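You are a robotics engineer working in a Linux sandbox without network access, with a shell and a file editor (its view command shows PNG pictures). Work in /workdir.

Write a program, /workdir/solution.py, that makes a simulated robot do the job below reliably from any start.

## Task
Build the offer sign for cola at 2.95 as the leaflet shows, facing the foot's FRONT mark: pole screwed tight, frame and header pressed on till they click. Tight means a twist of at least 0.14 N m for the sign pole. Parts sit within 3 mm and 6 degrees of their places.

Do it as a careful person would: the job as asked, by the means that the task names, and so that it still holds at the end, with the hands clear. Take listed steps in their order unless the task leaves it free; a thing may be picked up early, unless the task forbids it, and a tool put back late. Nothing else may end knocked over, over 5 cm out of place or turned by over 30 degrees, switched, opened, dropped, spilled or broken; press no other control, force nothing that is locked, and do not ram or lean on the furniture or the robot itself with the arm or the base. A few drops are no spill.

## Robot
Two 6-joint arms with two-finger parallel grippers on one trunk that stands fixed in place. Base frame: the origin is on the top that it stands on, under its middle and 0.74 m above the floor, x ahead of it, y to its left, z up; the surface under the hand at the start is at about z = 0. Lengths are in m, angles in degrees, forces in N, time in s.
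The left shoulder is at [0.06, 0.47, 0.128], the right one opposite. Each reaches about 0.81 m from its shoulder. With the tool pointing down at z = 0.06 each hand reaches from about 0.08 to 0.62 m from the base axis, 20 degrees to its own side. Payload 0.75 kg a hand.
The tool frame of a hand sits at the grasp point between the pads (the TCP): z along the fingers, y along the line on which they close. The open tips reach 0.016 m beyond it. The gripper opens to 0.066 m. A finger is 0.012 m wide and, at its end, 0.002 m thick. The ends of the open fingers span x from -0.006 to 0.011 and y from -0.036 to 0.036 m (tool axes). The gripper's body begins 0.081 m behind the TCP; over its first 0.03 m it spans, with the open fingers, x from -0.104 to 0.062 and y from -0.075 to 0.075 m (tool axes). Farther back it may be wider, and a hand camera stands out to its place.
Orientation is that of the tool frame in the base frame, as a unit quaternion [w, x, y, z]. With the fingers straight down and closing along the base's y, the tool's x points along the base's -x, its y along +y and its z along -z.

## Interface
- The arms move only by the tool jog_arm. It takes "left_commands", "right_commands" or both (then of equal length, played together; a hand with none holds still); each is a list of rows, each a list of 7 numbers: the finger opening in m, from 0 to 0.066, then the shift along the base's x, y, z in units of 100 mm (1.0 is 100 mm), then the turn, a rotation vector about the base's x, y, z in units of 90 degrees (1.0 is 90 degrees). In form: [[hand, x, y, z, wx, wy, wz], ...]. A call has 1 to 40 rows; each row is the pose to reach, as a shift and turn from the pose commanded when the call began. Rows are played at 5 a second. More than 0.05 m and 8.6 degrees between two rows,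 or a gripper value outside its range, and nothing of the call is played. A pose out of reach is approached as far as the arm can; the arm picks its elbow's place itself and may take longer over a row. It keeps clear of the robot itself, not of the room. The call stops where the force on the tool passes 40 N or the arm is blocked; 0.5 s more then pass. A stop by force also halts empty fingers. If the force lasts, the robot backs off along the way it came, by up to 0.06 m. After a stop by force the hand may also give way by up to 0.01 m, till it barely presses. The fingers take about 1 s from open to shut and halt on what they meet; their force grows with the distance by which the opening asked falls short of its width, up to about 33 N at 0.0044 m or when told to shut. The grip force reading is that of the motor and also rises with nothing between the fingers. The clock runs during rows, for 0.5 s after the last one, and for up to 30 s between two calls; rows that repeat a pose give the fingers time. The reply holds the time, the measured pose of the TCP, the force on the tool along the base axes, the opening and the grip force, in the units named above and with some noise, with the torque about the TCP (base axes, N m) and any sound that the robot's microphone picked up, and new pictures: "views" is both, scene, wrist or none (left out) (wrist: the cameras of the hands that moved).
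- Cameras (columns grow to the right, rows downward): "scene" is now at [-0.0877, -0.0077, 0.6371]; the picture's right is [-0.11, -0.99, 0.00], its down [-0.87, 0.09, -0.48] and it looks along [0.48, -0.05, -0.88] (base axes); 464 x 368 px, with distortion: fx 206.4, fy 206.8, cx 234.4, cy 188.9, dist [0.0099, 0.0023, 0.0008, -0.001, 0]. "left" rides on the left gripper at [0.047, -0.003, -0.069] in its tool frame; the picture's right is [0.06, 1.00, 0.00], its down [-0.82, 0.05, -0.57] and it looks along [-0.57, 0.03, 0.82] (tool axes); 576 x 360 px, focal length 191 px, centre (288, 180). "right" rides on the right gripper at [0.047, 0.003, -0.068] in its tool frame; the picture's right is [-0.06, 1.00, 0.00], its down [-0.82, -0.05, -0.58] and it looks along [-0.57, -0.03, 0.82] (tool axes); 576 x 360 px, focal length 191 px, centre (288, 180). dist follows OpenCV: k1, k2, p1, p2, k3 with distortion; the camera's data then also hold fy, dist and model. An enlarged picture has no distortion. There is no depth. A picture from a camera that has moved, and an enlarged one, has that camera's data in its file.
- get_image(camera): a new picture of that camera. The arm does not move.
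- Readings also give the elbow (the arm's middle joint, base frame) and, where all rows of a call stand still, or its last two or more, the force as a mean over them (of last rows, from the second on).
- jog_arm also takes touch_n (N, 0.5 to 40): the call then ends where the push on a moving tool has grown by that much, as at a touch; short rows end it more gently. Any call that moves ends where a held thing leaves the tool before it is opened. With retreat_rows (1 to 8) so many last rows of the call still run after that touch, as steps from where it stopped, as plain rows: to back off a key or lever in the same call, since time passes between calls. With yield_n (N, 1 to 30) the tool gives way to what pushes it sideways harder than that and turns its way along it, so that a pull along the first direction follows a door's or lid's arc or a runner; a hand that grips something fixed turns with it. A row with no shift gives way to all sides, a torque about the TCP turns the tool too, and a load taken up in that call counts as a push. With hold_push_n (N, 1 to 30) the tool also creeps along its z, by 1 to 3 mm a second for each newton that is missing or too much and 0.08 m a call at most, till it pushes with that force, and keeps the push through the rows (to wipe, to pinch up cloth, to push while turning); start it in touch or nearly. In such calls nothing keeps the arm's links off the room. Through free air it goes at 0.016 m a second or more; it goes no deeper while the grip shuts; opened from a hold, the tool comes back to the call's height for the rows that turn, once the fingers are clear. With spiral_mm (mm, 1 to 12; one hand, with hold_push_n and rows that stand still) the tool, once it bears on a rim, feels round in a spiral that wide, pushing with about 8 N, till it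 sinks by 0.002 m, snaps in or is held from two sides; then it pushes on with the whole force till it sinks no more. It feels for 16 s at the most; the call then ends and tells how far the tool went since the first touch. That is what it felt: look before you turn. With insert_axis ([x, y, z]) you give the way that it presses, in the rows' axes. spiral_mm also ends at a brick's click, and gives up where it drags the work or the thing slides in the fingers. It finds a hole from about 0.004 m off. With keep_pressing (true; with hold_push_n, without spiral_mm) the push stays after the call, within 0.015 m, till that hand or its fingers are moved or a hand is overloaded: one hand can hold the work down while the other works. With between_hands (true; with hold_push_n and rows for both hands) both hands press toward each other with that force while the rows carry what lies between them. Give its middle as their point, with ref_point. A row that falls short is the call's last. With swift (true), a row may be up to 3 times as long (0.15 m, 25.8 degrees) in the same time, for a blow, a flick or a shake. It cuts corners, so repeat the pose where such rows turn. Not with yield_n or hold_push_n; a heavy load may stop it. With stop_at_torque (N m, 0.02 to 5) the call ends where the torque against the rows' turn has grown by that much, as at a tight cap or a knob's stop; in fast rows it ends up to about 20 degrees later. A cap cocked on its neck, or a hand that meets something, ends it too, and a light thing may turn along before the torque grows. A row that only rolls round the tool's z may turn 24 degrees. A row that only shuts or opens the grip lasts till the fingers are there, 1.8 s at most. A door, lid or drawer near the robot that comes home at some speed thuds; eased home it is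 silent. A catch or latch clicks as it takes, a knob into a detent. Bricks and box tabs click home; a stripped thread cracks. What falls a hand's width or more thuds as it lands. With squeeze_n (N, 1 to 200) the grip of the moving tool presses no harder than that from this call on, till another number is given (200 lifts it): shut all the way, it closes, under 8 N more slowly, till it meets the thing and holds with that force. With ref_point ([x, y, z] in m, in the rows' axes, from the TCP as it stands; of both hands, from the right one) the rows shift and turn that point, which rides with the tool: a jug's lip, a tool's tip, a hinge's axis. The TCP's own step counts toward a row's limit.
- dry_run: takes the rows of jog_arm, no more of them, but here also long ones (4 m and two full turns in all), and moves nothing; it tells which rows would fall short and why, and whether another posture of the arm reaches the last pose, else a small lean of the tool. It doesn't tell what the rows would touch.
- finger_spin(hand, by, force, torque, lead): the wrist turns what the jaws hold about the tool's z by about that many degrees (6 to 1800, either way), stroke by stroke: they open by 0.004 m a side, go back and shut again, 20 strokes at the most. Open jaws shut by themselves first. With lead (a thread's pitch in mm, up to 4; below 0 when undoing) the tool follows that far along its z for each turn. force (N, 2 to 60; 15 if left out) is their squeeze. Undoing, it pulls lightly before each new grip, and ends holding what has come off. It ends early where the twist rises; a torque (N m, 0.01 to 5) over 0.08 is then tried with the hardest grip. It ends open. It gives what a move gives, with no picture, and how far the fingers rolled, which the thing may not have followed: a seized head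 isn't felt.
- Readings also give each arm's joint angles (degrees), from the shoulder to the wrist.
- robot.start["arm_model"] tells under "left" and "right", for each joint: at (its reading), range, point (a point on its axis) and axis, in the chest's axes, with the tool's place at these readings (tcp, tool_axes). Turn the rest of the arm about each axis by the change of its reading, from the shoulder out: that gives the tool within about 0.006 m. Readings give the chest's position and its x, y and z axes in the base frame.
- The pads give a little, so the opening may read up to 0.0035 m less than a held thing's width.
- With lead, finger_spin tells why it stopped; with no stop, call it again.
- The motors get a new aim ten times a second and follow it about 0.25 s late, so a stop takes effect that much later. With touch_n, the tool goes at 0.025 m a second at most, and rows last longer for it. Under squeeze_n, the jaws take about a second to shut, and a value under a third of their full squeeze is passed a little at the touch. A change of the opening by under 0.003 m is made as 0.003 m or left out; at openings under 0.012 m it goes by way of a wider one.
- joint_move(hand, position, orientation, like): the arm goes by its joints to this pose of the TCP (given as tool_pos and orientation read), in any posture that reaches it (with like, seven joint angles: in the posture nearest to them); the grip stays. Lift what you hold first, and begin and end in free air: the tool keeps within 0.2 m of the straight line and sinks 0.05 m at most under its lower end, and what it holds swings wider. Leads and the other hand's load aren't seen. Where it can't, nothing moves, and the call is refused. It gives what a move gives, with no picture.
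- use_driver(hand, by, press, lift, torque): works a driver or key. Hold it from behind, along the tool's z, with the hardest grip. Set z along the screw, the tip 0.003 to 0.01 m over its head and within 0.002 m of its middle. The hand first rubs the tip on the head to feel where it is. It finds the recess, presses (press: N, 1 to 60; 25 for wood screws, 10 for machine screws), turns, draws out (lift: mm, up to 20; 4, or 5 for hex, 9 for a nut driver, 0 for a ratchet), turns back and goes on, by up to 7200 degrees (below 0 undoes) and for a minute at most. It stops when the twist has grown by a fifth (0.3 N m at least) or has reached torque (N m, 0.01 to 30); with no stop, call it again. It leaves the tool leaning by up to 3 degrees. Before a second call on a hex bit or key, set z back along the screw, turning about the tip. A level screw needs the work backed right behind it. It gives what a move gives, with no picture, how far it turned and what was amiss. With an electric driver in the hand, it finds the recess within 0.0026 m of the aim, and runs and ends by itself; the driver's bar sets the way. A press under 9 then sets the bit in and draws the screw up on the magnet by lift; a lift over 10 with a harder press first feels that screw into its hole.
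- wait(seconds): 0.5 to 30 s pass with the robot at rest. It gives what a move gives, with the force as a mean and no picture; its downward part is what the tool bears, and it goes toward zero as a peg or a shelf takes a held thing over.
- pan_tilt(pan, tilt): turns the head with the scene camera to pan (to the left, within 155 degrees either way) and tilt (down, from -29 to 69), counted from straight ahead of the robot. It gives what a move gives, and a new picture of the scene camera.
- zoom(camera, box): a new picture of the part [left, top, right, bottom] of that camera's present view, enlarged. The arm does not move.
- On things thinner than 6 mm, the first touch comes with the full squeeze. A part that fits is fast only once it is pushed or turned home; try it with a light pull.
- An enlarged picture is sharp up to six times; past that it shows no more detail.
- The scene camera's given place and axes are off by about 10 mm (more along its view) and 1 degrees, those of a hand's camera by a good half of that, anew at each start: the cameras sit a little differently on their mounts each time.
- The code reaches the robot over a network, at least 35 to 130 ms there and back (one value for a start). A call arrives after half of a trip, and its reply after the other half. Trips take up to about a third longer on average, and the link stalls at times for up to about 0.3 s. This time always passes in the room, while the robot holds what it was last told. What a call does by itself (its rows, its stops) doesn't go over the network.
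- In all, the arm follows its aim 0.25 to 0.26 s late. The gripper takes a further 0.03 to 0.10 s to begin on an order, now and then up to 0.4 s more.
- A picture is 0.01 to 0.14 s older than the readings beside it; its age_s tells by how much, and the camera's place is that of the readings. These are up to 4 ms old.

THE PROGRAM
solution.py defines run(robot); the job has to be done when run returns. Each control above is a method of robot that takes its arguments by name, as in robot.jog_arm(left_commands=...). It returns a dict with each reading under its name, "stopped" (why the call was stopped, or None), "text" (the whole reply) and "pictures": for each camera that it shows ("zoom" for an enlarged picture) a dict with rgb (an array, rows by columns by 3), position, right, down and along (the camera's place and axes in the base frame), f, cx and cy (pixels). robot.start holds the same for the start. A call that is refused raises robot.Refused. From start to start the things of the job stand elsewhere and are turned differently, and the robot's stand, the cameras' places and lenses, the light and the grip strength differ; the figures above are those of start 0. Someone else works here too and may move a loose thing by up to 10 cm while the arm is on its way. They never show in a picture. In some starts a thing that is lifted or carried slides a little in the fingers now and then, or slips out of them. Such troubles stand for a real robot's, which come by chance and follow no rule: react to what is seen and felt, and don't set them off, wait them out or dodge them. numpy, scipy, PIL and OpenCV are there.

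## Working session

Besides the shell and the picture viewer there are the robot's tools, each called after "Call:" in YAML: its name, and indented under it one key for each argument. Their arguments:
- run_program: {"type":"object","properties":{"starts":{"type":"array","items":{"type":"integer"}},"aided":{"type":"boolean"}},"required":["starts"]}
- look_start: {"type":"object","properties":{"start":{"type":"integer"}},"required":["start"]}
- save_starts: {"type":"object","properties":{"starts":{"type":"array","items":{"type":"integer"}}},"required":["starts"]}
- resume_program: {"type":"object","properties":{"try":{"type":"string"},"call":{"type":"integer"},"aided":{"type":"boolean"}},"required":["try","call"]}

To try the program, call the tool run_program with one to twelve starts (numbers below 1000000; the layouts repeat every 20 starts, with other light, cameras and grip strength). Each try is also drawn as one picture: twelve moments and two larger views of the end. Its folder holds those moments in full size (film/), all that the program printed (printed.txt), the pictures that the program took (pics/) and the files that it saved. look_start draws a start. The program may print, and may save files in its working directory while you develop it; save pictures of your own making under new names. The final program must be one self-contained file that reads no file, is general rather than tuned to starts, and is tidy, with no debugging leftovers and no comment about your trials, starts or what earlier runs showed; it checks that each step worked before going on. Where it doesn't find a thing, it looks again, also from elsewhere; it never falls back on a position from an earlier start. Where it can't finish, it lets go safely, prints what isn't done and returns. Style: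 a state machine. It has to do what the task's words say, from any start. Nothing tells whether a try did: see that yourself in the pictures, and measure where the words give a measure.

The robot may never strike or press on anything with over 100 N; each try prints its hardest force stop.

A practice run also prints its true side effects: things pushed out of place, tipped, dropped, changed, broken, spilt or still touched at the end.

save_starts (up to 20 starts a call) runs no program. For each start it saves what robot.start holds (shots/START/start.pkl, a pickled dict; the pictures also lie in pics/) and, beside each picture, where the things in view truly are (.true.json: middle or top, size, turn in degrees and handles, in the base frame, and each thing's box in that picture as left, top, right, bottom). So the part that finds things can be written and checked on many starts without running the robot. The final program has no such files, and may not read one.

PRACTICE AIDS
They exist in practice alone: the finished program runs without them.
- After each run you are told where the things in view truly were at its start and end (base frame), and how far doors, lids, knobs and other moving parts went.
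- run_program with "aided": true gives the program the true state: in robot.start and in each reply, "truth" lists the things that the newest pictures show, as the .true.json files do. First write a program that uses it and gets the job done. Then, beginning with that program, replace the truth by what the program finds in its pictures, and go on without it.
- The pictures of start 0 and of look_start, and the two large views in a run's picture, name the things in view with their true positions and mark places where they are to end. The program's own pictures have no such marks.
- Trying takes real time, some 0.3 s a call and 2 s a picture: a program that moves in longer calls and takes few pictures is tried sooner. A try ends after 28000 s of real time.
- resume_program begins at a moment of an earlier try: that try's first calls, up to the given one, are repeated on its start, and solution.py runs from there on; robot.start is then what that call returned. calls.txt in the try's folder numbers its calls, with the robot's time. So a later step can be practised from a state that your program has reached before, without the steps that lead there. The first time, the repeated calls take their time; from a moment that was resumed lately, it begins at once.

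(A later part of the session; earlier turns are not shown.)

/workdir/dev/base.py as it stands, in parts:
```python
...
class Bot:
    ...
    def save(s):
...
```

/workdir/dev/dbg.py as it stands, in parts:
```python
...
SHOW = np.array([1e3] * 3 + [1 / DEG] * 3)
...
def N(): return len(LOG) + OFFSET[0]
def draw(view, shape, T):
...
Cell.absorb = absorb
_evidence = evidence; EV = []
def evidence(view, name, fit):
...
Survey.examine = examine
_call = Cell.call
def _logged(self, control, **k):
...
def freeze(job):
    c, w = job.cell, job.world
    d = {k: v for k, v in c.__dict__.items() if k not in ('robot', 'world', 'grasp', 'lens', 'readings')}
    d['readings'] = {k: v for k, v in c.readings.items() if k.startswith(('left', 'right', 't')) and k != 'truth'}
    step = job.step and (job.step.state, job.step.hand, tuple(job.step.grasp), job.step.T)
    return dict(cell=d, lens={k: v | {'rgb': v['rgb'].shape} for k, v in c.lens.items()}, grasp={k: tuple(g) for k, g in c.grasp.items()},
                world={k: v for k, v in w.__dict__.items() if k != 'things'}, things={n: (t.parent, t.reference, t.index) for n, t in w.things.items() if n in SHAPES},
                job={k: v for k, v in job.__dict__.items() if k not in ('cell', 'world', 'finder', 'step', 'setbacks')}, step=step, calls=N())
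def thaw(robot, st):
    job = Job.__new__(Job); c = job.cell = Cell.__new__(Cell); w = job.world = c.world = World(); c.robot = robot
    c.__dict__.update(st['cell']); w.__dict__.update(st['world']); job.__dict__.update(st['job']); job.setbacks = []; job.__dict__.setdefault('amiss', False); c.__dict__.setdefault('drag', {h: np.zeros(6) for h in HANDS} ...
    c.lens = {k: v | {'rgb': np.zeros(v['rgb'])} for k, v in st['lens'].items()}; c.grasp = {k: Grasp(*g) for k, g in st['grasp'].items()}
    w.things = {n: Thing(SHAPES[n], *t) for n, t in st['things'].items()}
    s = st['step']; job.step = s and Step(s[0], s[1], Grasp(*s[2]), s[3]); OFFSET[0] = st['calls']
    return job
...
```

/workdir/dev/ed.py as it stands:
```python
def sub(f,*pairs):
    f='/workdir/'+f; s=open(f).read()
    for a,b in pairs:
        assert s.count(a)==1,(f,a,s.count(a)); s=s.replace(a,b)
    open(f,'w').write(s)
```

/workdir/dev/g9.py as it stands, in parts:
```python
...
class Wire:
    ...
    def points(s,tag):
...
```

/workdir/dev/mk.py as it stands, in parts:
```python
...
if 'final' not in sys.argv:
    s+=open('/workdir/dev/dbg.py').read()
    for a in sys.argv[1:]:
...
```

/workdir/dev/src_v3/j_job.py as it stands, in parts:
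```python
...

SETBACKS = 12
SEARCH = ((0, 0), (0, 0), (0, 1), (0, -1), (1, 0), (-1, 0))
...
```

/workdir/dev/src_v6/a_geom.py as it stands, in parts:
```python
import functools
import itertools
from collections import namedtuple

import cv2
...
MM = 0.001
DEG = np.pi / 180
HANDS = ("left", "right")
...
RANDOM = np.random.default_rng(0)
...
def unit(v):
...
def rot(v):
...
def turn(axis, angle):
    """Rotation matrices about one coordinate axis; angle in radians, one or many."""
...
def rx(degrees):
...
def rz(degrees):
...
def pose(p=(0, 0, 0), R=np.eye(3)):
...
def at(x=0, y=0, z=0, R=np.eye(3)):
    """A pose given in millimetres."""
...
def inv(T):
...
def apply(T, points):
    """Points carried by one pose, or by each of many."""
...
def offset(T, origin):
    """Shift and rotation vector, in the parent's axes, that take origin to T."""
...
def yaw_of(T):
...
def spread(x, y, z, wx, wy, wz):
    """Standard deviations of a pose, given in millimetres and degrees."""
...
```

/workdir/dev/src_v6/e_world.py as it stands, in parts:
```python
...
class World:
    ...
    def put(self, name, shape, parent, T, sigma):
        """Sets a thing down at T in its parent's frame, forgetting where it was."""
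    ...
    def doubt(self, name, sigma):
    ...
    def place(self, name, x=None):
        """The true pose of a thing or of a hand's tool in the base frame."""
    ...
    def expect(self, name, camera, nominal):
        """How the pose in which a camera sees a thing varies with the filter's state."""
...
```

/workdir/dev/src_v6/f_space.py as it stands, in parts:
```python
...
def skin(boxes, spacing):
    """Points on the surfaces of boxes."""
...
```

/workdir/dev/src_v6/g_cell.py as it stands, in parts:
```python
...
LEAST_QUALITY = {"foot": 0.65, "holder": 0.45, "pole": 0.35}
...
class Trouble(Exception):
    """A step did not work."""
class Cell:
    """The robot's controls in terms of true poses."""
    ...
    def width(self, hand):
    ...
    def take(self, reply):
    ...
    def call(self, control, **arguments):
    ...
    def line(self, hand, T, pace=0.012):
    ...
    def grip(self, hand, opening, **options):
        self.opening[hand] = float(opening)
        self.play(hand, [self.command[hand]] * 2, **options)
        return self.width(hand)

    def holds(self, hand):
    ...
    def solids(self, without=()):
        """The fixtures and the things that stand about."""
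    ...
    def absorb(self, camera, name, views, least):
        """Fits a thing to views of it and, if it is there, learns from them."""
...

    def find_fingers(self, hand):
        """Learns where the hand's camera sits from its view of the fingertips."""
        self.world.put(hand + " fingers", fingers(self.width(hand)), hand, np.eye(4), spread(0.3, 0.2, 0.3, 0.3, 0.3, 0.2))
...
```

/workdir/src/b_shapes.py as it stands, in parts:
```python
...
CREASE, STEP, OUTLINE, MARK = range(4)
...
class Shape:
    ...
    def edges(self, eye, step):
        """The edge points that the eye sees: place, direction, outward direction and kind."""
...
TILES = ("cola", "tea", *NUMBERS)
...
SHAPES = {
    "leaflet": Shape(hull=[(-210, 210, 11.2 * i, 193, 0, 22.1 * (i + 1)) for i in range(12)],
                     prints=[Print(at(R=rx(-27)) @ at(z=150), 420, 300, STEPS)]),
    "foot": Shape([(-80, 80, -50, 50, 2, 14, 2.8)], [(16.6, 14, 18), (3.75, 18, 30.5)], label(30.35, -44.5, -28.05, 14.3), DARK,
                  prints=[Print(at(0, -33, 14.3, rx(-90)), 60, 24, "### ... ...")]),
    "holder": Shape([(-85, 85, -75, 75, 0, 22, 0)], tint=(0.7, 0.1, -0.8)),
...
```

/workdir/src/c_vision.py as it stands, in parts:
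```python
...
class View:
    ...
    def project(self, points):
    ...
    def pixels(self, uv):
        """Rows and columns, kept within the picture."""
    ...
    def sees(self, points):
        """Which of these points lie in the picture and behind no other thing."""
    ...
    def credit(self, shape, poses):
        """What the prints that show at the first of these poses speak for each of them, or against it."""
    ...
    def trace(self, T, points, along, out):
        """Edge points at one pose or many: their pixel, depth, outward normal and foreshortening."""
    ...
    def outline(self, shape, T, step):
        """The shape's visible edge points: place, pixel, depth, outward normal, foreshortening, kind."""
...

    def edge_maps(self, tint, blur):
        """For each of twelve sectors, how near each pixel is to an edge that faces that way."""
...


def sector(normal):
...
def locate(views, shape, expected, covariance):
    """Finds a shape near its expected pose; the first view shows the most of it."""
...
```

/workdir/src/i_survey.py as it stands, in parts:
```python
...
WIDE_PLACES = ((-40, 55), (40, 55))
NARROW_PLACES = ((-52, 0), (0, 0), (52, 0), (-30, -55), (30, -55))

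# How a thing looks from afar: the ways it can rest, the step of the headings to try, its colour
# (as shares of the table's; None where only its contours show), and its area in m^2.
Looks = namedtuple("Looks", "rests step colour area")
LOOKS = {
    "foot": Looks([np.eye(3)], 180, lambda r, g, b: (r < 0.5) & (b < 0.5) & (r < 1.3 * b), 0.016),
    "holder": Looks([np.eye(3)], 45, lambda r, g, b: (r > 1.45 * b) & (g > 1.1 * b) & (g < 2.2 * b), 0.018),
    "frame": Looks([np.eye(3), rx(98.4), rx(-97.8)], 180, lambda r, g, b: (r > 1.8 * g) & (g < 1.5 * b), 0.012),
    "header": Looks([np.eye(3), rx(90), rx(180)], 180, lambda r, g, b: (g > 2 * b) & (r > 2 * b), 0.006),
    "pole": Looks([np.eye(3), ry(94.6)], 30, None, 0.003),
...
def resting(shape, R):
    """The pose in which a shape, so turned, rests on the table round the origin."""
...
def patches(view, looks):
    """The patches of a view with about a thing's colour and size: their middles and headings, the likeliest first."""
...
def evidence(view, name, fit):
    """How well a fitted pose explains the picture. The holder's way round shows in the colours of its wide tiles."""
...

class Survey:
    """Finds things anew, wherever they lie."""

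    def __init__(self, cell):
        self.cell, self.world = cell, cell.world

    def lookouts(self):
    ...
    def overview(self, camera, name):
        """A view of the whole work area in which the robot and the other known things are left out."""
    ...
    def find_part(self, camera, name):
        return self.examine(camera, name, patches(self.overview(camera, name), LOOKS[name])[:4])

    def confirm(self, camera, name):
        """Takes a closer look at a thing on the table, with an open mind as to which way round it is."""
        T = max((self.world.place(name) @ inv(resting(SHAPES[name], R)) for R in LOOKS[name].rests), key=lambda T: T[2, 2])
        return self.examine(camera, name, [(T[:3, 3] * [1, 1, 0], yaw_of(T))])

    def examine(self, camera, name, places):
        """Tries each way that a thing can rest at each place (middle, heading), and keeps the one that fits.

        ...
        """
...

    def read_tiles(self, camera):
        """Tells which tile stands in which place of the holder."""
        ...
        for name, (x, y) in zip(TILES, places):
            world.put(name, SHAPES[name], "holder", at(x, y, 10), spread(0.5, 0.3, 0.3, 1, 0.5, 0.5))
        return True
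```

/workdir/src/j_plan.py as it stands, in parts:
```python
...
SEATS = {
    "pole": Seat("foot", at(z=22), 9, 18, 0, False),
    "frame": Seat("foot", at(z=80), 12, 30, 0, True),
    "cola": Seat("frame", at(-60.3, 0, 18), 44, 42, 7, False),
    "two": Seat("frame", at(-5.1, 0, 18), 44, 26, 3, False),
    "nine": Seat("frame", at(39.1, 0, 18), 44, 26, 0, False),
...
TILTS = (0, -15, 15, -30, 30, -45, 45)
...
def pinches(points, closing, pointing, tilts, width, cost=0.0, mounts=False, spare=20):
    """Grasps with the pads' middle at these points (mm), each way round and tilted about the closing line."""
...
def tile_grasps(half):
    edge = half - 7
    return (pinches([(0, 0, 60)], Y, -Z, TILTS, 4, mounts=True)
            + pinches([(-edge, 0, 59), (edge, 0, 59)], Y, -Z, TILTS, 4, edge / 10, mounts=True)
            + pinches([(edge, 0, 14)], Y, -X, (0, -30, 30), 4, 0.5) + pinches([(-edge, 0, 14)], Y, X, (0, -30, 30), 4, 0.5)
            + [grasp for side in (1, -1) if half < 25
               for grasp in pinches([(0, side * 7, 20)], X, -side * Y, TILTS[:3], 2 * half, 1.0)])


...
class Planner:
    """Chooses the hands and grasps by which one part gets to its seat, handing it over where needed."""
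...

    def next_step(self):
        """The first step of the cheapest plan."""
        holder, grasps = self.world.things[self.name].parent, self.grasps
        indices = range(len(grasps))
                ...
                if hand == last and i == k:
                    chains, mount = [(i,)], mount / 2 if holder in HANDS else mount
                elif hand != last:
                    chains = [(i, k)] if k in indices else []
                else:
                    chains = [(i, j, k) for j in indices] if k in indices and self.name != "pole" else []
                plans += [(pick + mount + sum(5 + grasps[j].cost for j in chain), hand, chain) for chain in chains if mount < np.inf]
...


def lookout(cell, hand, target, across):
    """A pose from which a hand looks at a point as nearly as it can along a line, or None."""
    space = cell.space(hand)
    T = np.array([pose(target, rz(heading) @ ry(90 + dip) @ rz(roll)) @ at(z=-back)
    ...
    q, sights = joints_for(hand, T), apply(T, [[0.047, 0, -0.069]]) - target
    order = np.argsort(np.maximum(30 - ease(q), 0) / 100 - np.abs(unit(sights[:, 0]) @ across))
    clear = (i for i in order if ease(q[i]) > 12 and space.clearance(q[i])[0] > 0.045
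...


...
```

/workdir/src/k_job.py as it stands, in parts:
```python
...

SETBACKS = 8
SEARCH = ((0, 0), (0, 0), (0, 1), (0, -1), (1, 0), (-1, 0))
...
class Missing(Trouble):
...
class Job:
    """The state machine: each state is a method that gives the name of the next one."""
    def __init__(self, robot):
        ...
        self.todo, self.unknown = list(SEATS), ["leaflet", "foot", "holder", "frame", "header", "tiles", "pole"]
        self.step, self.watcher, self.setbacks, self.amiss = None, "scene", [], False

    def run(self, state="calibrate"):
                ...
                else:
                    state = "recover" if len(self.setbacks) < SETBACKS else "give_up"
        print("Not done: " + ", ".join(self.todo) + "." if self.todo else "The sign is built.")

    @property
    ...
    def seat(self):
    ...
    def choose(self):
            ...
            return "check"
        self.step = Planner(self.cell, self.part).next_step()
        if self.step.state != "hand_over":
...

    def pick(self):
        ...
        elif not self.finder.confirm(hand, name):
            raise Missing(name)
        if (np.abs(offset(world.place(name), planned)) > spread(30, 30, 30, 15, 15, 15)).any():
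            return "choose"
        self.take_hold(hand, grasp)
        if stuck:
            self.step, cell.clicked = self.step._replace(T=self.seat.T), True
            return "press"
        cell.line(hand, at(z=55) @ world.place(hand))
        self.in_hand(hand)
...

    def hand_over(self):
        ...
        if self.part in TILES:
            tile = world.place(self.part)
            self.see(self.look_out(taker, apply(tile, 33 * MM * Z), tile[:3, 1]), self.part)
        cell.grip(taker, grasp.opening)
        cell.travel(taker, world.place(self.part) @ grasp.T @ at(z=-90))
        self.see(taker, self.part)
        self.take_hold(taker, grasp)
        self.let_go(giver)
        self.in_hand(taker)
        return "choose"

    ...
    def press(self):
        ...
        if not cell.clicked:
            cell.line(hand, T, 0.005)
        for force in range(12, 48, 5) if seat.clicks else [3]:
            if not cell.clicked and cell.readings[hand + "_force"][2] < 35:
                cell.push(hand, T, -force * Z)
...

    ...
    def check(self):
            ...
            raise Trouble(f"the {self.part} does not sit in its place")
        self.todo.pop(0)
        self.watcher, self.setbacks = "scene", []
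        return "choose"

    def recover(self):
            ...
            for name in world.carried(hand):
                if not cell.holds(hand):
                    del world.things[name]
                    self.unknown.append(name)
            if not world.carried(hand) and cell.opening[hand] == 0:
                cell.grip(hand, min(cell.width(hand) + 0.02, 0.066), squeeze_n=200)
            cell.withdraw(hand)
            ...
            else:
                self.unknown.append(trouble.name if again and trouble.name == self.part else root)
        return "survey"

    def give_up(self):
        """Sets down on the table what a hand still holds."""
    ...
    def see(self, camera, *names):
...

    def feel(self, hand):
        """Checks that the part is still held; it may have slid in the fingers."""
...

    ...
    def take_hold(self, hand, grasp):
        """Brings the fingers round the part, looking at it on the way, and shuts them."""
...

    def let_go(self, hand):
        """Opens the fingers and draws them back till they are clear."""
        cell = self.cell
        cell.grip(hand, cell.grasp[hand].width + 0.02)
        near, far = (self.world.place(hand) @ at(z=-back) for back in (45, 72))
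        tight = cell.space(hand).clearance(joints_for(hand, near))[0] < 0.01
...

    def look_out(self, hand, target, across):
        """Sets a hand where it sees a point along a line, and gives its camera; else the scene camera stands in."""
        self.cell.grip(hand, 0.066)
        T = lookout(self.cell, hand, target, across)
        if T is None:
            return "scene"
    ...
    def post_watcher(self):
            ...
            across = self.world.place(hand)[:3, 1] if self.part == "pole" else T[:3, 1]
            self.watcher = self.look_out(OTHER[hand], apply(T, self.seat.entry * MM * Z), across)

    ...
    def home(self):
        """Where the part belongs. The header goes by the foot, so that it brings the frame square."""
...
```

```bash
cd /workdir && export OMP_NUM_THREADS=1 OPENBLAS_NUM_THREADS=1 && cat > src/h_fallen.py <<'E'


# ---------------------------------------------------------------- how a fallen part can lie

class Ground:
    """How a shape comes to rest on the table and on what stands there, by a map of their heights."""

    def __init__(self, shape, solids):
        self.shape, self.points = shape, skin(shape.hull, max(shape.size / 15, 0.007))
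        self.centre, self.heights = self.points.mean(0), np.zeros((1000, 1000), np.float32)
        for corners in (apply(T, list(itertools.product(*box))) for T, boxes in solids for box in boxes):
            if corners[:, 2].min() < 0.04:
                layer = cv2.fillConvexPoly(0 * self.heights, cv2.convexHull(self.cells(corners[:, :2])), corners[:, 2].max())
                self.heights = np.maximum(self.heights, layer)

    @staticmethod
    def cells(xy):
        return np.clip(500 * xy + 500.5, 0, 999).astype(np.int32)

    def drop(self, xy, R):
        """How high the shape's centre stays when it is let down at these places, so turned."""
        turned = (np.float32(R).reshape(-1, 3) @ np.float32(self.points - self.centre).T).reshape(len(R), 3, -1)
        cells = self.cells(turned[:, :2] + np.float32(xy)[..., None])
        return (self.heights.take(1000 * cells[:, 1] + cells[:, 0]) - turned[:, 2]).max(1)

    def settle(self, xy, R, angles):
        """The poses that the shape reaches from there by tipping, in steps of these angles, while its centre sinks."""
        z = self.drop(xy, R)
        for angle, axis, side in itertools.product(angles, range(3), (1, -1)):
            tipped = R @ turn(axis, side * angle * DEG)
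            height = self.drop(xy, tipped)
            sinks = height < z - 0.1 * MM
            R, z = np.where(sinks[:, None, None], tipped, R), np.where(sinks, height, z)
        poses = np.tile(np.eye(4), (len(R), 1, 1))
        poses[:, :3, :3], poses[:, :3, 3] = R, np.c_[xy, z] - R @ self.centre
        return poses

    def middles(self, poses):
        return apply(poses, [self.centre])[:, 0]

    def flipped(self, T):
        """The resting poses that take up about the same room as this one."""
        poses = T @ np.array(self.shape.flips())
        return self.settle(self.middles(poses)[:, :2], poses[:, :3, :3], (12, 6, 3, 1.5, 0.7) if self.shape.tint else ())

    def agreement(self, view, poses, blur):
        """How much of the shape's outline the picture shows at each of many poses, within a blur in metres."""
        depth = np.median(view.project(poses[:, :3, 3])[1])
        maps = view.edge_maps(self.shape.tint, int(np.clip(0.6 * blur * view.f / depth, 1, 15)))
        eyes = np.einsum("nij,ni->nj", poses[:, :3, :3], view.T[:3, 3] - poses[:, :3, 3])
        aspects, scores = np.round(3 * unit(eyes - self.centre)) @ [1, 7, 49], np.zeros(len(poses))
        for alike in (aspects == aspect for aspect in np.unique(aspects)):
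            *edges, kind = self.shape.edges(eyes[alike].mean(0), self.shape.size / 20)
            uv, _, normal, length = view.trace(poses[alike], *(a[kind == OUTLINE] for a in edges))
            scores[alike] = (maps[(sector(normal), *view.pixels(uv))] * length).sum(1) / (length.sum(1) + 10)
        return scores

    def guesses(self, view, middle, reach, keep=5):
        """Distinct resting poses near a place that agree best with the picture. A round shape keeps its y level."""
        heading, slope, roll, *xy = RANDOM.uniform(-1, 1, (5, 12000))
        R = turn(2, np.pi * heading) @ turn(1, np.arccos(slope)) @ turn(2, np.pi * roll * (len(self.shape.lo) > 0))
        xy = middle[:2] + reach * np.transpose(xy)
        for blur, angles, parents in ((6 * MM, (24, 24, 24, 12, 6, 3, 1.5), 300), (3 * MM, (6, 3, 1.5), 100), (1.5 * MM, (3, 1.5, 0.7), 1)):
            poses = self.settle(xy, R, angles)
            poses = poses[np.argsort(-self.agreement(view, poses, blur))]
            young = poses[np.arange(3000) % parents]
            xy = self.middles(young)[:, :2] + RANDOM.normal(0, 0.7 * blur, (3000, 2))
            R = rot(RANDOM.normal(0, blur / self.shape.size, (3000, 3))) @ young[:, :3, :3]
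        found = []
        while len(poses) and len(found) < keep:
            found.append(poses[0])
            poses = poses[np.linalg.norm(self.middles(poses) - self.middles(poses[:1]), axis=1) > 6 * MM]
        return found
E
cat > /tmp/e.py <<'E'
exec(open('/workdir/dev/ed.py').read())
sub('src/c_vision.py',
("""    def edge_maps(self, tint, blur):""","""    def discount(self):
        \"\"\"Makes the edges of the blocking things count for less.\"\"\"
        for shape, T in self.blockers:
            _, uv, depth, *_ = self.outline(shape, T, 2 * MM)
            for pixel, radius in zip(uv.round().astype(int).tolist(), 1.5 * MM * self.f / depth):
                cv2.circle(self.novelty, pixel, int(radius) + 1, 0.3, -1)

    def edge_maps(self, tint, blur):"""))
sub('src/g_cell.py',
("""    def find_fingers(self, hand):""","""    def reads(self, camera, name):
        \"\"\"Sets right, by its print, which way round a tile is. Tells whether the print showed.\"\"\"
        thing, T = self.world.things[name], self.world.place(name)
        picture = self.picture(camera, apply(T, thing.shape.corners), 0.01)
        if picture is None:
            return False
        view, flips = self.view(camera, picture, name), thing.shape.flips()
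        shifts = [at(x, 0, z) for x, z in itertools.product((0, -1, 1, -2, 2), repeat=2)]
        credits = [view.credit(thing.shape, T @ flip @ shifts).max() for flip in flips]
        thing.reference = thing.reference @ flips[np.argmax(credits)]
        return max(credits) > 0.1

    def find_fingers(self, hand):"""))
sub('src/i_survey.py',
("""NARROW_PLACES = ((-52, 0), (0, 0), (52, 0), (-30, -55), (30, -55))
""","""NARROW_PLACES = ((-52, 0), (0, 0), (52, 0), (-30, -55), (30, -55))
FALLEN = spread(3, 3, 2, 3, 3, 3)
SEATED = spread(1.5, 1, 3, 3, 3, 5)
"""),
("""class Survey:
    \"\"\"Finds things anew, wherever they lie.\"\"\"

    def __init__(self, cell):
        self.cell, self.world = cell, cell.world
""","""Option = namedtuple("Option", "score found view parent T sigma")


class Survey:
    \"\"\"Finds things anew, wherever they lie. Of a part that may have fallen it keeps the last known place.\"\"\"

    def __init__(self, cell):
        self.cell, self.world, self.fallen, self.slots = cell, cell.world, {}, {}
"""),
("""        return self.examine(camera, name, patches(self.overview(camera, name), LOOKS[name])[:4])

    def confirm(self, camera, name):
        \"\"\"Takes a closer look at a thing on the table, with an open mind as to which way round it is.\"\"\"
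""","""        places = patches(self.overview(camera, name), LOOKS[name])[:4]
        if name not in self.fallen:
            return self.examine(camera, name, places)
        spots = [(middle, 0.02 + SHAPES[name].size / 4) for middle, _ in places] + [(self.fallen[name] * [1, 1, 0], 0.08)]
        spots += [(self.world.place(thing)[:3, 3], 0.11) for thing in ("foot", "holder")]
        return self.rummage(camera, name, sorted(spots, key=lambda spot: spot[1] + np.linalg.norm(spot[0] - self.fallen[name]) / 3))

    def confirm(self, camera, name):
        \"\"\"Takes a closer look at a loose thing, with an open mind as to which way round it is.\"\"\"
        if name in self.fallen:
            return self.rummage(camera, name, [(apply(self.world.place(name), SHAPES[name].corners.mean(0)), 0.02)])
"""))
s=open('/workdir/src/i_survey.py').read()
a=s.index('    def examine(self'); b=s.index('    def read_tiles(')
s=s[:a]+'''    def option(self, camera, name, view, parent, T, sigma, former):
        """Fits a thing to a view from a pose on a parent. The way round in which it was last seen counts for a little more."""
        world, shape = self.world, SHAPES[name]
        world.put(name, shape, parent, T, sigma)
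        fit = locate([view], shape, world.place(name), world.expect(name, camera, self.cell.nominal[camera])[1])
        as_before = former is not None and former.parent is None and np.linalg.norm(offset(fit.T, former.reference)[3:]) < 30 * DEG
        return Option(evidence(view, name, fit) + 0.08 * as_before, fit.T, view, parent, T, sigma)

    def adopt(self, camera, name, options, least, former):
        """Takes the best of the options if it is good enough; else the thing stays as it was."""
        best = max(options, key=score, default=None)
        if best is None or best.score < least:
            self.world.things.pop(name, None)
            self.world.things.update({name: former} if former else {})
            return False
        self.world.put(name, SHAPES[name], best.parent, best.T, best.sigma)
        return self.cell.absorb(camera, name, [best.view], 0)

    def examine(self, camera, name, places):
        """Tries each way that a thing can rest on the table at each place (middle, heading)."""
        cell, shape, looks, former = self.cell, SHAPES[name], LOOKS[name], self.world.things.get(name)
        sigma, options = spread(0.1 * shape.size / MM, 0.1 * shape.size / MM, 0.3, 0.3, 0.3, min(0.4 * looks.step, 12)), []
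        for middle, heading in places:
            picture = cell.picture(camera, middle[None] + [0, 0, 0.02], shape.size / 2 + 0.035)
            if picture is None:
                continue
            view = cell.view(camera, picture, name, alone=True)
            for R in looks.rests:
                for yaw in [0] if name in ("pole", "header") and abs(R[2, 2]) > 0.99 else range(0, 360, looks.step):
                    option = self.option(camera, name, view, None, pose(middle, rz(heading + yaw)) @ resting(shape, R), sigma, former)
                    T = option.found @ inv(resting(shape, R))
                    options.append(option._replace(T=pose([*T[:2, 3], 0], rz(yaw_of(T))) @ resting(shape, R)))
            if max(map(score, options)) > 0.8:
                break
        return self.adopt(camera, name, options, LEAST_QUALITY.get(name, 0.5) + 0.05, former)

    def rummage(self, camera, name, spots):
        """Tries the ways that a fallen part can lie round each spot (middle, reach), in its seat and in its slot."""
        cell, world, shape, former, options = self.cell, self.world, SHAPES[name], self.world.things.get(name), []
        homes = [(SEATS[name].parent, SEATS[name].T)] + ([("holder", self.slots[name])] if name in TILES else [])

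        def option(parent, T, sigma=FALLEN):
            result = self.option(camera, name, view, parent, T, sigma, former)
            shown = view.sees(apply(at(z=3) @ result.found, ground.points)).mean()
            return result._replace(score=result.score * min(1, shown / (0.2 if parent else 0.7)))

        for middle, reach in spots:
            picture = cell.picture(camera, middle[None] + [0, 0, 0.02], reach + 0.6 * shape.size)
            if picture is None:
                continue
            world.things.pop(name, None)
            for thing in ("foot", "holder"):
                world.doubt(thing, spread(1, 1, 0, 0, 0, 1))
                cell.absorb(camera, thing, [cell.view(camera, picture, thing)], LEAST_QUALITY[thing])
            view, ground = cell.view(camera, picture, name), Ground(shape, cell.solids())
            view.discount()
            poses = ground.guesses(view, middle, reach) + ([former.reference] if former and former.parent is None else [])
            best = max((option(None, T) for T in poses), key=score)
            options += [best] + [option(None, T) for T in ground.flipped(best.found)] + [option(*home, SEATED) for home in homes]
            if max(map(score, options)) > LEAST_QUALITY.get(name, 0.5) + 0.35:
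                break
        return self.adopt(camera, name, options, LEAST_QUALITY.get(name, 0.5) + 0.15, former)

'''+s[b:]
s=s.replace('''Option = namedtuple("Option", "score found view parent T sigma")
''','''# One way that a thing may lie: the pose that a view shows, and the pose on a parent, with its spread, to start from.
Option = namedtuple("Option", "score found view parent T sigma")
score = operator.attrgetter("score")
''')
s=s.replace('''            world.put(name, SHAPES[name], "holder", at(x, y, 10), spread(0.5, 0.3, 0.3, 1, 0.5, 0.5))
''','''            self.slots[name] = at(x, y, 10)
            world.put(name, SHAPES[name], "holder", self.slots[name], spread(0.5, 0.3, 0.3, 1, 0.5, 0.5))
''')
open('/workdir/src/i_survey.py','w').write(s)
sub('src/a_geom.py',("import itertools\n","import itertools\nimport operator\n"))
sub('src/j_plan.py',
("""    edge = half - 7
    return (pinches([(0, 0, 60)], Y, -Z, TILTS, 4, mounts=True)
            + pinches([(-edge, 0, 59), (edge, 0, 59)], Y, -Z, TILTS, 4, edge / 10, mounts=True)
            + pinches([(edge, 0, 14)], Y, -X, (0, -30, 30), 4, 0.5) + pinches([(-edge, 0, 14)], Y, X, (0, -30, 30), 4, 0.5)
            + [grasp for side in (1, -1) if half < 25
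               for grasp in pinches([(0, side * 7, 20)], X, -side * Y, TILTS[:3], 2 * half, 1.0)])
""","""    \"\"\"By the faces from above, from the sides and from below; by the edges for a tile that lies.\"\"\"
    edge = half - 7
    grasps = (pinches([(0, 0, 60)], Y, -Z, TILTS, 4, mounts=True)
              + pinches([(-edge, 0, 59), (edge, 0, 59)], Y, -Z, TILTS, 4, edge / 10, mounts=True)
              + pinches([(0, 0, 6)], Y, Z, (0, -30, 30), 4, 1.5))
    for side in (1, -1):
        grasps += pinches([(side * edge, 0, 14)], Y, -side * X, (0, -30, 30), 4, 0.5)
        if half < 25:
            grasps += pinches([(0, side * 4.5, z) for z in (20, 33)], X, -side * Y, TILTS, 2 * half, 2.0)
            grasps += pinches([(0, side * 4.5, z) for z in (8, 33, 58)], X, -side * Y, TILTS, 2 * half, 5.0, spare=8)
        else:
            grasps += [grasp for closing in (X, Z) for grasp in pinches([(0, side * 4.5, 33)], closing, -side * Y, TILTS[:5], 66, 30.0, spare=0)]
    return grasps
"""),
("""    def next_step(self):
        \"\"\"The first step of the cheapest plan.\"\"\"
""","""    def next_step(self, show=False):
        \"\"\"The first step of the cheapest plan (show: of one in which the other hand gets to see the held part).\"\"\"
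"""),
("""                    chains, mount = [(i,)], mount / 2 if holder in HANDS else mount
""","""                    chains, mount = [] if show and holder in HANDS else [(i,)], mount / 2 if holder in HANDS else mount
"""),
("""def lookout(cell, hand, target, across):
    \"\"\"A pose from which a hand looks at a point as nearly as it can along a line, or None.\"\"\"
""","""def lookout(cell, hand, target, sides):
    \"\"\"A pose from which a hand looks at a point as nearly as it can from one of these directions, or None.\"\"\"
"""),
("np.abs(unit(sights[:, 0]) @ across))","(np.array(sides) @ unit(sights[:, 0]).T).max(0))"))
sub('src/k_job.py',
("SETBACKS = 8","SETBACKS = 12"),
("""self.step, self.watcher, self.setbacks, self.amiss = None, "scene", [], False""",
 """self.step, self.watcher, self.setbacks, self.amiss, self.unread = None, "scene", [], False, False"""),
("""Planner(self.cell, self.part).next_step()""","""Planner(self.cell, self.part).next_step(self.unread)"""),
("""            raise Missing(name)
        if (np.abs(offset(world.place(name), planned)) > spread(30, 30, 30, 15, 15, 15)).any():
            return "choose"
        self.take_hold(hand, grasp)
        if stuck:
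            self.step, cell.clicked = self.step._replace(T=self.seat.T), True
""","""            raise Missing(name)
        self.unread = name in TILES and root == name and not cell.reads(hand, name)
        if (np.abs(offset(world.place(name), planned)) > spread(30, 30, 30, 15, 15, 15)).any():
            raise Trouble(f"the {name} lies otherwise than it seemed")
        self.take_hold(hand, grasp)
        if stuck:
            self.step = self.step._replace(T=self.seat.T)
"""),
("""            tile = world.place(self.part)
            self.see(self.look_out(taker, apply(tile, 33 * MM * Z), tile[:3, 1]), self.part)
""","""            tile = world.place(self.part)
            camera = self.look_out(taker, apply(tile, 33 * MM * Z), [-tile[:3, 1]] + [tile[:3, 1]] * (not self.unread))
            self.see(camera, self.part)
            if self.unread and not cell.reads(camera, self.part):
                raise Trouble(f"the print of the {self.part} does not show")
            self.unread = False
            if np.abs(offset(world.place(self.part), tile)[3:]).max() > 25 * DEG:
                return "choose"
"""),
("""        self.todo.pop(0)
        self.watcher, self.setbacks = "scene", []
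""","""        self.todo.pop(0)
        self.watcher, self.setbacks, self.cell.clicked = "scene", [], False
"""),
("""                if not cell.holds(hand):
                    del world.things[name]
                    self.unknown.append(name)
""","""                if not cell.holds(hand):
                    self.lose(name)
"""),
("""            else:
                self.unknown.append(trouble.name if again and trouble.name == self.part else root)
        return "survey"
""","""            elif trouble.name == self.part and (again or trouble.name in self.finder.fallen):
                self.lose(trouble.name)
            else:
                self.unknown.append(root)
        return "survey"
"""),
("""    def feel(self, hand):""","""    def lose(self, name):
        \"\"\"Notes that a part may have fallen. Should it turn up in its seat, it has yet to be pressed home.\"\"\"
        self.finder.fallen[name] = self.world.place(name)[:3, 3]
        self.amiss = SEATS[name].clicks
        del self.world.things[name]
        self.unknown.append(name)

    def feel(self, hand):"""),
("""        cell.line(hand, T, 0.005)
        cell.grasp[hand] = grasp
""","""        if grasp.opening > grasp.width:
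            cell.line(hand, T, 0.005)
        else:
            self.straddle(hand, T)
        cell.grasp[hand] = grasp
"""),
("""    def let_go(self, hand):
        \"\"\"Opens the fingers and draws them back till they are clear.\"\"\"
        cell = self.cell
        cell.grip(hand, cell.grasp[hand].width + 0.02)
""","""    def straddle(self, hand, T):
        \"\"\"Gets the fingers round a lying tile as wide as they open: one pushes it along, and the other comes down just past it.\"\"\"
        down = self.world.place(self.part)[:3, 1] * np.sign(self.world.place(self.part)[:3, 1] @ T[:3, 2])
        tip = pose(apply(T, np.array([2, 33, 16]) * MM), np.c_[np.cross(T[:3, 1], down), T[:3, 1], down])
        for aside, depth, lean in ((5, -12, 8), (5, 0, 8), (-4, 0, 8), (-8, 1, -1)):
            self.cell.line(hand, tip @ at(0, aside, depth, rx(lean)) @ inv(tip) @ T, 0.002)

    def let_go(self, hand):
        \"\"\"Opens the fingers and draws them back till they are clear.\"\"\"
        cell = self.cell
        cell.grip(hand, cell.grasp[hand].width + 0.02)
"""),
("min(cell.width(hand) + 0.02, 0.066)","cell.width(hand) + 0.02"),
("""    def look_out(self, hand, target, across):
        \"\"\"Sets a hand where it sees a point along a line, and gives its camera; else the scene camera stands in.\"\"\"
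        self.cell.grip(hand, 0.066)
        T = lookout(self.cell, hand, target, across)
""","""    def look_out(self, hand, target, sides):
        \"\"\"Sets a hand where it sees a point from one of these sides, and gives its camera; else the scene camera stands in.\"\"\"
        self.cell.grip(hand, 0.066)
        T = lookout(self.cell, hand, target, sides)
"""),
("apply(T, self.seat.entry * MM * Z), across)","apply(T, self.seat.entry * MM * Z), [across, -across])"))
sub('src/g_cell.py',("self.opening[hand] = float(opening)","self.opening[hand] = min(float(opening), 0.066)"))
E
python3 /tmp/e.py && python3 dev/mk.py && grep -n "lookout(" dev/*.py | cut -c1-150
```

```text
dev/t_plan.py:20:                    L=lookout(c,o,apply(w.place(seat.parent)@s.T,seat.entry*MM*Z),T[:3,1])
```

```bash
cd /workdir && export OMP_NUM_THREADS=1 OPENBLAS_NUM_THREADS=1 && cat > /tmp/e.py <<'E'
exec(open('/workdir/dev/ed.py').read())
sub('src/j_plan.py',
("""chains = [(i, j, k) for j in indices] if k in indices and self.name != "pole" else []""",
 """chains = [(i, j, k) for j in indices if grasps[j].cost < 3] if k in indices and self.name != "pole" else []"""))
sub('src/k_job.py',
("""                else:
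                    state = "recover" if len(self.setbacks) < SETBACKS else "give_up"
""","""                else:
                    repeats = [*map(str, self.setbacks)].count(str(trouble))
                    state = "recover" if len(self.setbacks) < SETBACKS and repeats < REPEATS else "give_up"
"""),
("SETBACKS = 12","SETBACKS, REPEATS = 12, 5"))
sub('dev/t_plan.py',("seat.entry*MM*Z),T[:3,1])","seat.entry*MM*Z),[T[:3,1],-T[:3,1]])"))
s=open('/workdir/dev/dbg.py').read()
a=s.index('_evidence = evidence'); b=s.index('_call = Cell.call')
s=s[:a]+'''_adopt = Survey.adopt
def adopt(self, camera, name, options, least, former):
    if options:
        b = max(options, key=score); T = b.found; c = SHAPES[name].corners.mean(0)
        o = [p.score for p in options if np.linalg.norm(apply(p.found, c) - apply(T, c)) > .015]
        f = [p.score for p in options if np.linalg.norm(apply(p.found, c) - apply(T, c)) <= .015 and (p.found[:3, 2] @ T[:3, 2] < .9 if name == 'pole' else np.abs(offset(p.found, T)[3:]).max() > .35)]
        print(f'    #{N()} examined {name} by {camera}: best {b.score:.2f} flipped {max(f, default=0):.2f} elsewhere {max(o, default=0):.2f} on {b.parent} mid', apply(T, c) * 1e3, 'z', T[:3, 2], 'y', T[:3, 1], 'cpu %.0f' % time.process_time())
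        if name in self.fallen:
            views = list({id(p.view): p.view for p in options}.values())
            Image.fromarray(np.hstack([draw(v, SHAPES[name], max((p for p in options if p.view is v), key=score).found) for v in views])).save(f'rum_{N():03d}_{camera}_{name}.jpg', quality=85)
            pickle.dump([(v.rgb, v.f, v.centre, v.T, v.mask) for v in views], open(f'rum_{N():03d}_{name}.pkl', 'wb'))
    return _adopt(self, camera, name, options, least, former)
Survey.adopt = adopt
_reads = Cell.reads
def reads(self, camera, name):
    T = self.world.place(name); r = _reads(self, camera, name)
    print(f'    #{N()} {camera} reads {name}: {r} turned', (offset(self.world.place(name), T) * SHOW)[3:]); return r
Cell.reads = reads
'''+s[b:]
s=s.replace("step=step, calls=N())","step=step, calls=N(), finder=(job.finder.fallen, job.finder.slots))")
s=s.replace("    s = st['step']; job.step","    job.__dict__.setdefault('unread', False); job.finder.fallen, job.finder.slots = st.get('finder', ({}, {n: w.things[n].reference if n in w.things and w.things[n].parent == 'holder' else at(*{'cola': (-40, 55), 'two': (52, 0), 'nine': (30, -55), 'five': (-52, 0)}.get(n, (0, 0)), 10) for n in TILES}))\n    s = st['step']; job.step")
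open('/workdir/dev/dbg.py','w').write(s)
E
python3 /tmp/e.py && cat > dev/x_straddle.py <<'E'
_straddle = Job.straddle
def straddle(self, hand, T):
    line = self.cell.line
    def l(h, U, pace):
        line(h, U, pace); print(f'    #{N()} straddle off', offset(inv(U) @ self.world.place(h), np.eye(4)) * SHOW, 'F', self.cell.readings[h + '_force'])
        p = self.cell.call('get_image', camera=h)['pictures'][h]['rgb']; Image.fromarray(p).save(f'str_{N():03d}.jpg')
    self.cell.line = l
    try: _straddle(self, hand, T)
    finally: del self.cell.line
Job.straddle = straddle
E
python3 dev/mk.py runs/033_start119/state_293_recover_cola.pkl dev/x_straddle.py pick:two
```

```text
resume at call 293
```

Call:
resume_program:
  try: "033_start119"
  call: 293

```text
start 119: the program crashed; ended at 537 s after 0 calls; force stops 0; side effects: none; picture: runs/034_start119/film.png
truly, at the start (base frame, m): sign foot middle [0.314, -0.011, 0.016], turned 15.0 degrees; cola tile middle [0.413, -0.216, 0.043], turned -87.0 degrees; number two tile middle [0.362, -0.31, 0.043], turned -87.0 degrees; number nine tile middle [0.306, -0.291, 0.043], turned -87.0 degrees; number five tile middle [0.357, -0.206, 0.043], turned -87.0 degrees; sign pole middle [0.11, 0.105, 0.013], turned -52.0 degrees; price frame middle [0.156, 0.231, 0.008], turned -87.0 degrees; sign header middle [0.374, 0.184, 0.008], turned 87.0 degrees; number seven tile middle [0.36, -0.258, 0.043], turned -87.0 degrees; number three tile middle [0.303, -0.231, 0.043], turned -87.0 degrees; tea tile middle [0.416, -0.296, 0.043], turned -87.0 degrees; tile holder middle [0.36, -0.258, 0.011], turned -87.0 degrees; leaflet middle [0.59, 0.077, 0.133], turned -94.0 degrees
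truly, at the end (base frame, m): sign foot middle [0.313, -0.013, 0.016], turned 15.0 degrees; cola tile middle [0.144, 0.178, 0.008], turned 46.0 degrees; number two tile middle [0.36, -0.311, 0.043], turned -88.0 degrees; number nine tile middle [0.304, -0.291, 0.043], turned -88.0 degrees; number five tile middle [0.356, -0.207, 0.043], turned -88.0 degrees; sign pole middle [0.313, -0.013, 0.055], turned -176.0 degrees; price frame middle [0.313, -0.013, 0.123], turned 15.0 degrees; sign header middle [0.374, 0.184, 0.008], turned 87.0 degrees; number three tile middle [0.302, -0.231, 0.043], turned -88.0 degrees; number seven tile middle [0.358, -0.259, 0.043], turned -88.0 degrees; leaflet middle [0.59, 0.077, 0.133], turned -94.0 degrees; tile holder middle [0.358, -0.259, 0.011], turned -88.0 degrees; tea tile middle [0.414, -0.297, 0.043], turned -88.0 degrees
== recover cola #293 t=536.8 cpu=1 
Traceback (most recent call last):
  File "solution.py", line 2106, in run
    st = pickle.loads(zlib.decompress(base64.b64decode(BLOB))); thaw(robot, st).run(st['state'])
                                                                ~~~~~~~~~~~~~~~~~~~^^^^^^^^^^^^^
  File "solution.py", line 1623, in run
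    state = getattr(self, state)()
  File "solution.py", line 2100, in g
    return f(self)
  File "solution.py", line 1790, in recover
    cell, world, trouble = self.cell, self.world, self.setbacks[-1]
                                                  ~~~~~~~~~~~~~^^^^
IndexError: list index out of range
```

```bash
cd /workdir && export OMP_NUM_THREADS=1 OPENBLAS_NUM_THREADS=1 && python3 - <<'E'
s=open('/workdir/dev/dbg.py').read()
if "Trouble('resumed')" not in s:
    s=s.replace("job.setbacks = [];","job.setbacks = [Trouble('resumed')] * (st['state'] == 'recover');")
open('/workdir/dev/dbg.py','w').write(s)
E
grep -c "Trouble('resumed')" dev/dbg.py; python3 dev/mk.py runs/033_start119/state_293_recover_cola.pkl dev/x_straddle.py pick:two
```

```text
1
resume at call 293
```

Call:
resume_program:
  try: "033_start119"
  call: 293

```text
start 119: the program ran to its end; ended at 817 s after 113 calls; force stops 0; side effects: none; picture: runs/035_start119/film.png
truly, at the start (base frame, m): sign foot middle [0.314, -0.011, 0.016], turned 15.0 degrees; cola tile middle [0.413, -0.216, 0.043], turned -87.0 degrees; number two tile middle [0.362, -0.31, 0.043], turned -87.0 degrees; number nine tile middle [0.306, -0.291, 0.043], turned -87.0 degrees; number five tile middle [0.357, -0.206, 0.043], turned -87.0 degrees; sign pole middle [0.11, 0.105, 0.013], turned -52.0 degrees; price frame middle [0.156, 0.231, 0.008], turned -87.0 degrees; sign header middle [0.374, 0.184, 0.008], turned 87.0 degrees; number seven tile middle [0.36, -0.258, 0.043], turned -87.0 degrees; number three tile middle [0.303, -0.231, 0.043], turned -87.0 degrees; tea tile middle [0.416, -0.296, 0.043], turned -87.0 degrees; tile holder middle [0.36, -0.258, 0.011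], turned -87.0 degrees; leaflet middle [0.59, 0.077, 0.133], turned -94.0 degrees
truly, at the end (base frame, m): sign foot middle [0.313, -0.013, 0.016], turned 15.0 degrees; cola tile middle [0.398, -0.323, 0.048], turned -83.0 degrees; number two tile middle [0.36, -0.311, 0.043], turned -88.0 degrees; number nine tile middle [0.304, -0.291, 0.043], turned -88.0 degrees; number five tile middle [0.356, -0.207, 0.043], turned -88.0 degrees; sign pole middle [0.313, -0.013, 0.055], turned -176.0 degrees; price frame middle [0.313, -0.013, 0.123], turned 15.0 degrees; sign header middle [0.374, 0.184, 0.008], turned 87.0 degrees; tea tile middle [0.418, -0.297, 0.043], turned -88.0 degrees; number seven tile middle [0.358, -0.259, 0.043], turned -88.0 degrees; number three tile middle [0.302, -0.231, 0.043], turned -88.0 degrees; tile holder middle [0.358, -0.259, 0.011], turned -88.0 degrees
738.8 cpu=75 left pad [-26.   0.  14.] z [1. 0. 0.] x [0. 0. 1.] open 24
    #374 left sees foot: q 0.00 off [0. 0. 0. 0. 0. 0.] chi 0 REJECTED
    #374 left sees holder: q 0.00 off [0. 0. 0. 0. 0. 0.] chi 0 REJECTED
    #374 examined cola by left: best 1.05 flipped 0.96 elsewhere 0.00 on None mid [338.  187.2  39.6] z [0. 1. 0.] y [-0.8  0.  -0.6] cpu 81
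    #374 left sees cola: q 0.91 off [-2.3  1.3 -0.1  0.2  4.4  0.1] chi 2 
    #375 left reads cola: False turned [0. 0. 0.]
    #378 left sees cola: q 0.67 off [-2.5  1.9 -2.4 -0.1  1.   0.1] chi 11 
      there? False [  0.2   0.5 -31.1  -0.3   0.7   0.2]
    #380 arrive left: [ 0.  -1.9 -0.6] [-0.2 -0.9 -0.4  0.3 -0.1  0. ]
    #382 left sees cola: q 0.76 off [ 4.5 -0.2 -6.4 -2.  -0.2 -1.7] chi 10 
      there? True [-0.5 -1.  -0.4  0.4  0.2 -0.1]
    #384 left shut on 0.0 force 23.1
Setback in pick: the cola is not where it was.
== recover cola #384 t=768.0 cpu=81 
== survey cola #387 t=774.6 cpu=82 
    #391 left sees foot: q 0.00 off [0. 0. 0. 0. 0. 0.] chi 0 REJECTED
    #391 left sees holder: q 0.00 off [0. 0. 0. 0. 0. 0.] chi 0 REJECTED
    #392 left sees foot: q 0.76 off [ 2.2  5.4 -1.3  0.6 -0.2  0.3] chi 1 
    #392 left sees holder: q 0.00 off [0. 0. 0. 0. 0. 0.] chi 0 REJECTED
    #392 examined cola by left: best 0.95 flipped 0.94 elsewhere 0.95 on None mid [334.4 184.7  45.3] z [0. 1. 0.] y [-0.9  0.  -0.5] cpu 93
    #392 left sees cola: q 0.93 off [-9.9 -2.3 -3.5  1.   3.3  0.7] chi 10 
== pick cola #392 t=778.9 cpu=94 left pad [-26.   0.  14.] z [1. 0. 0.] x [0. 0. 1.] open 24
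    #395 left sees foot: q 0.00 off [0. 0. 0. 0. 0. 0.] chi 0 REJECTED
    #395 left sees holder: q 0.00 off [0. 0. 0. 0. 0. 0.] chi 0 REJECTED
    #395 examined cola by left: best 0.99 flipped 0.91 elsewhere 0.00 on None mid [344.4 185.   41.7] z [ 0.1  1.  -0. ] y [-0.8  0.1 -0.6] cpu 99
    #395 left sees cola: q 0.91 off [-2.9 -1.9 -3.5 -1.  -2.4 -1.2] chi 2 
    #396 left reads cola: False turned [0. 0. 0.]
    #399 left sees cola: q 0.80 off [ 0.8 -1.1  2.1  0.1 -0.8 -0.1] chi 8 
      there? False [  0.7  -2.  -28.7   1.3  -0.6   0. ]
    #400 arrive left: [ 0.1 -0.5 -1.6  0.3 -0.2  0.4]
    #402 left sees cola: q 0.85 off [ 2.3 -2.2 -3.5 -1.2 -0.4 -0.8] chi 10 
      there? True [ 1.5 -0.4 -1.1  0.5 -1.   0.3]
    #404 left shut on 0.0 force 23.2
Setback in pick: the cola is not where it was.
== give_up cola #404 t=811.5 cpu=100 
== finish cola #406 t=817.2 cpu=100 
Not done: cola, two, nine, five, header.
```

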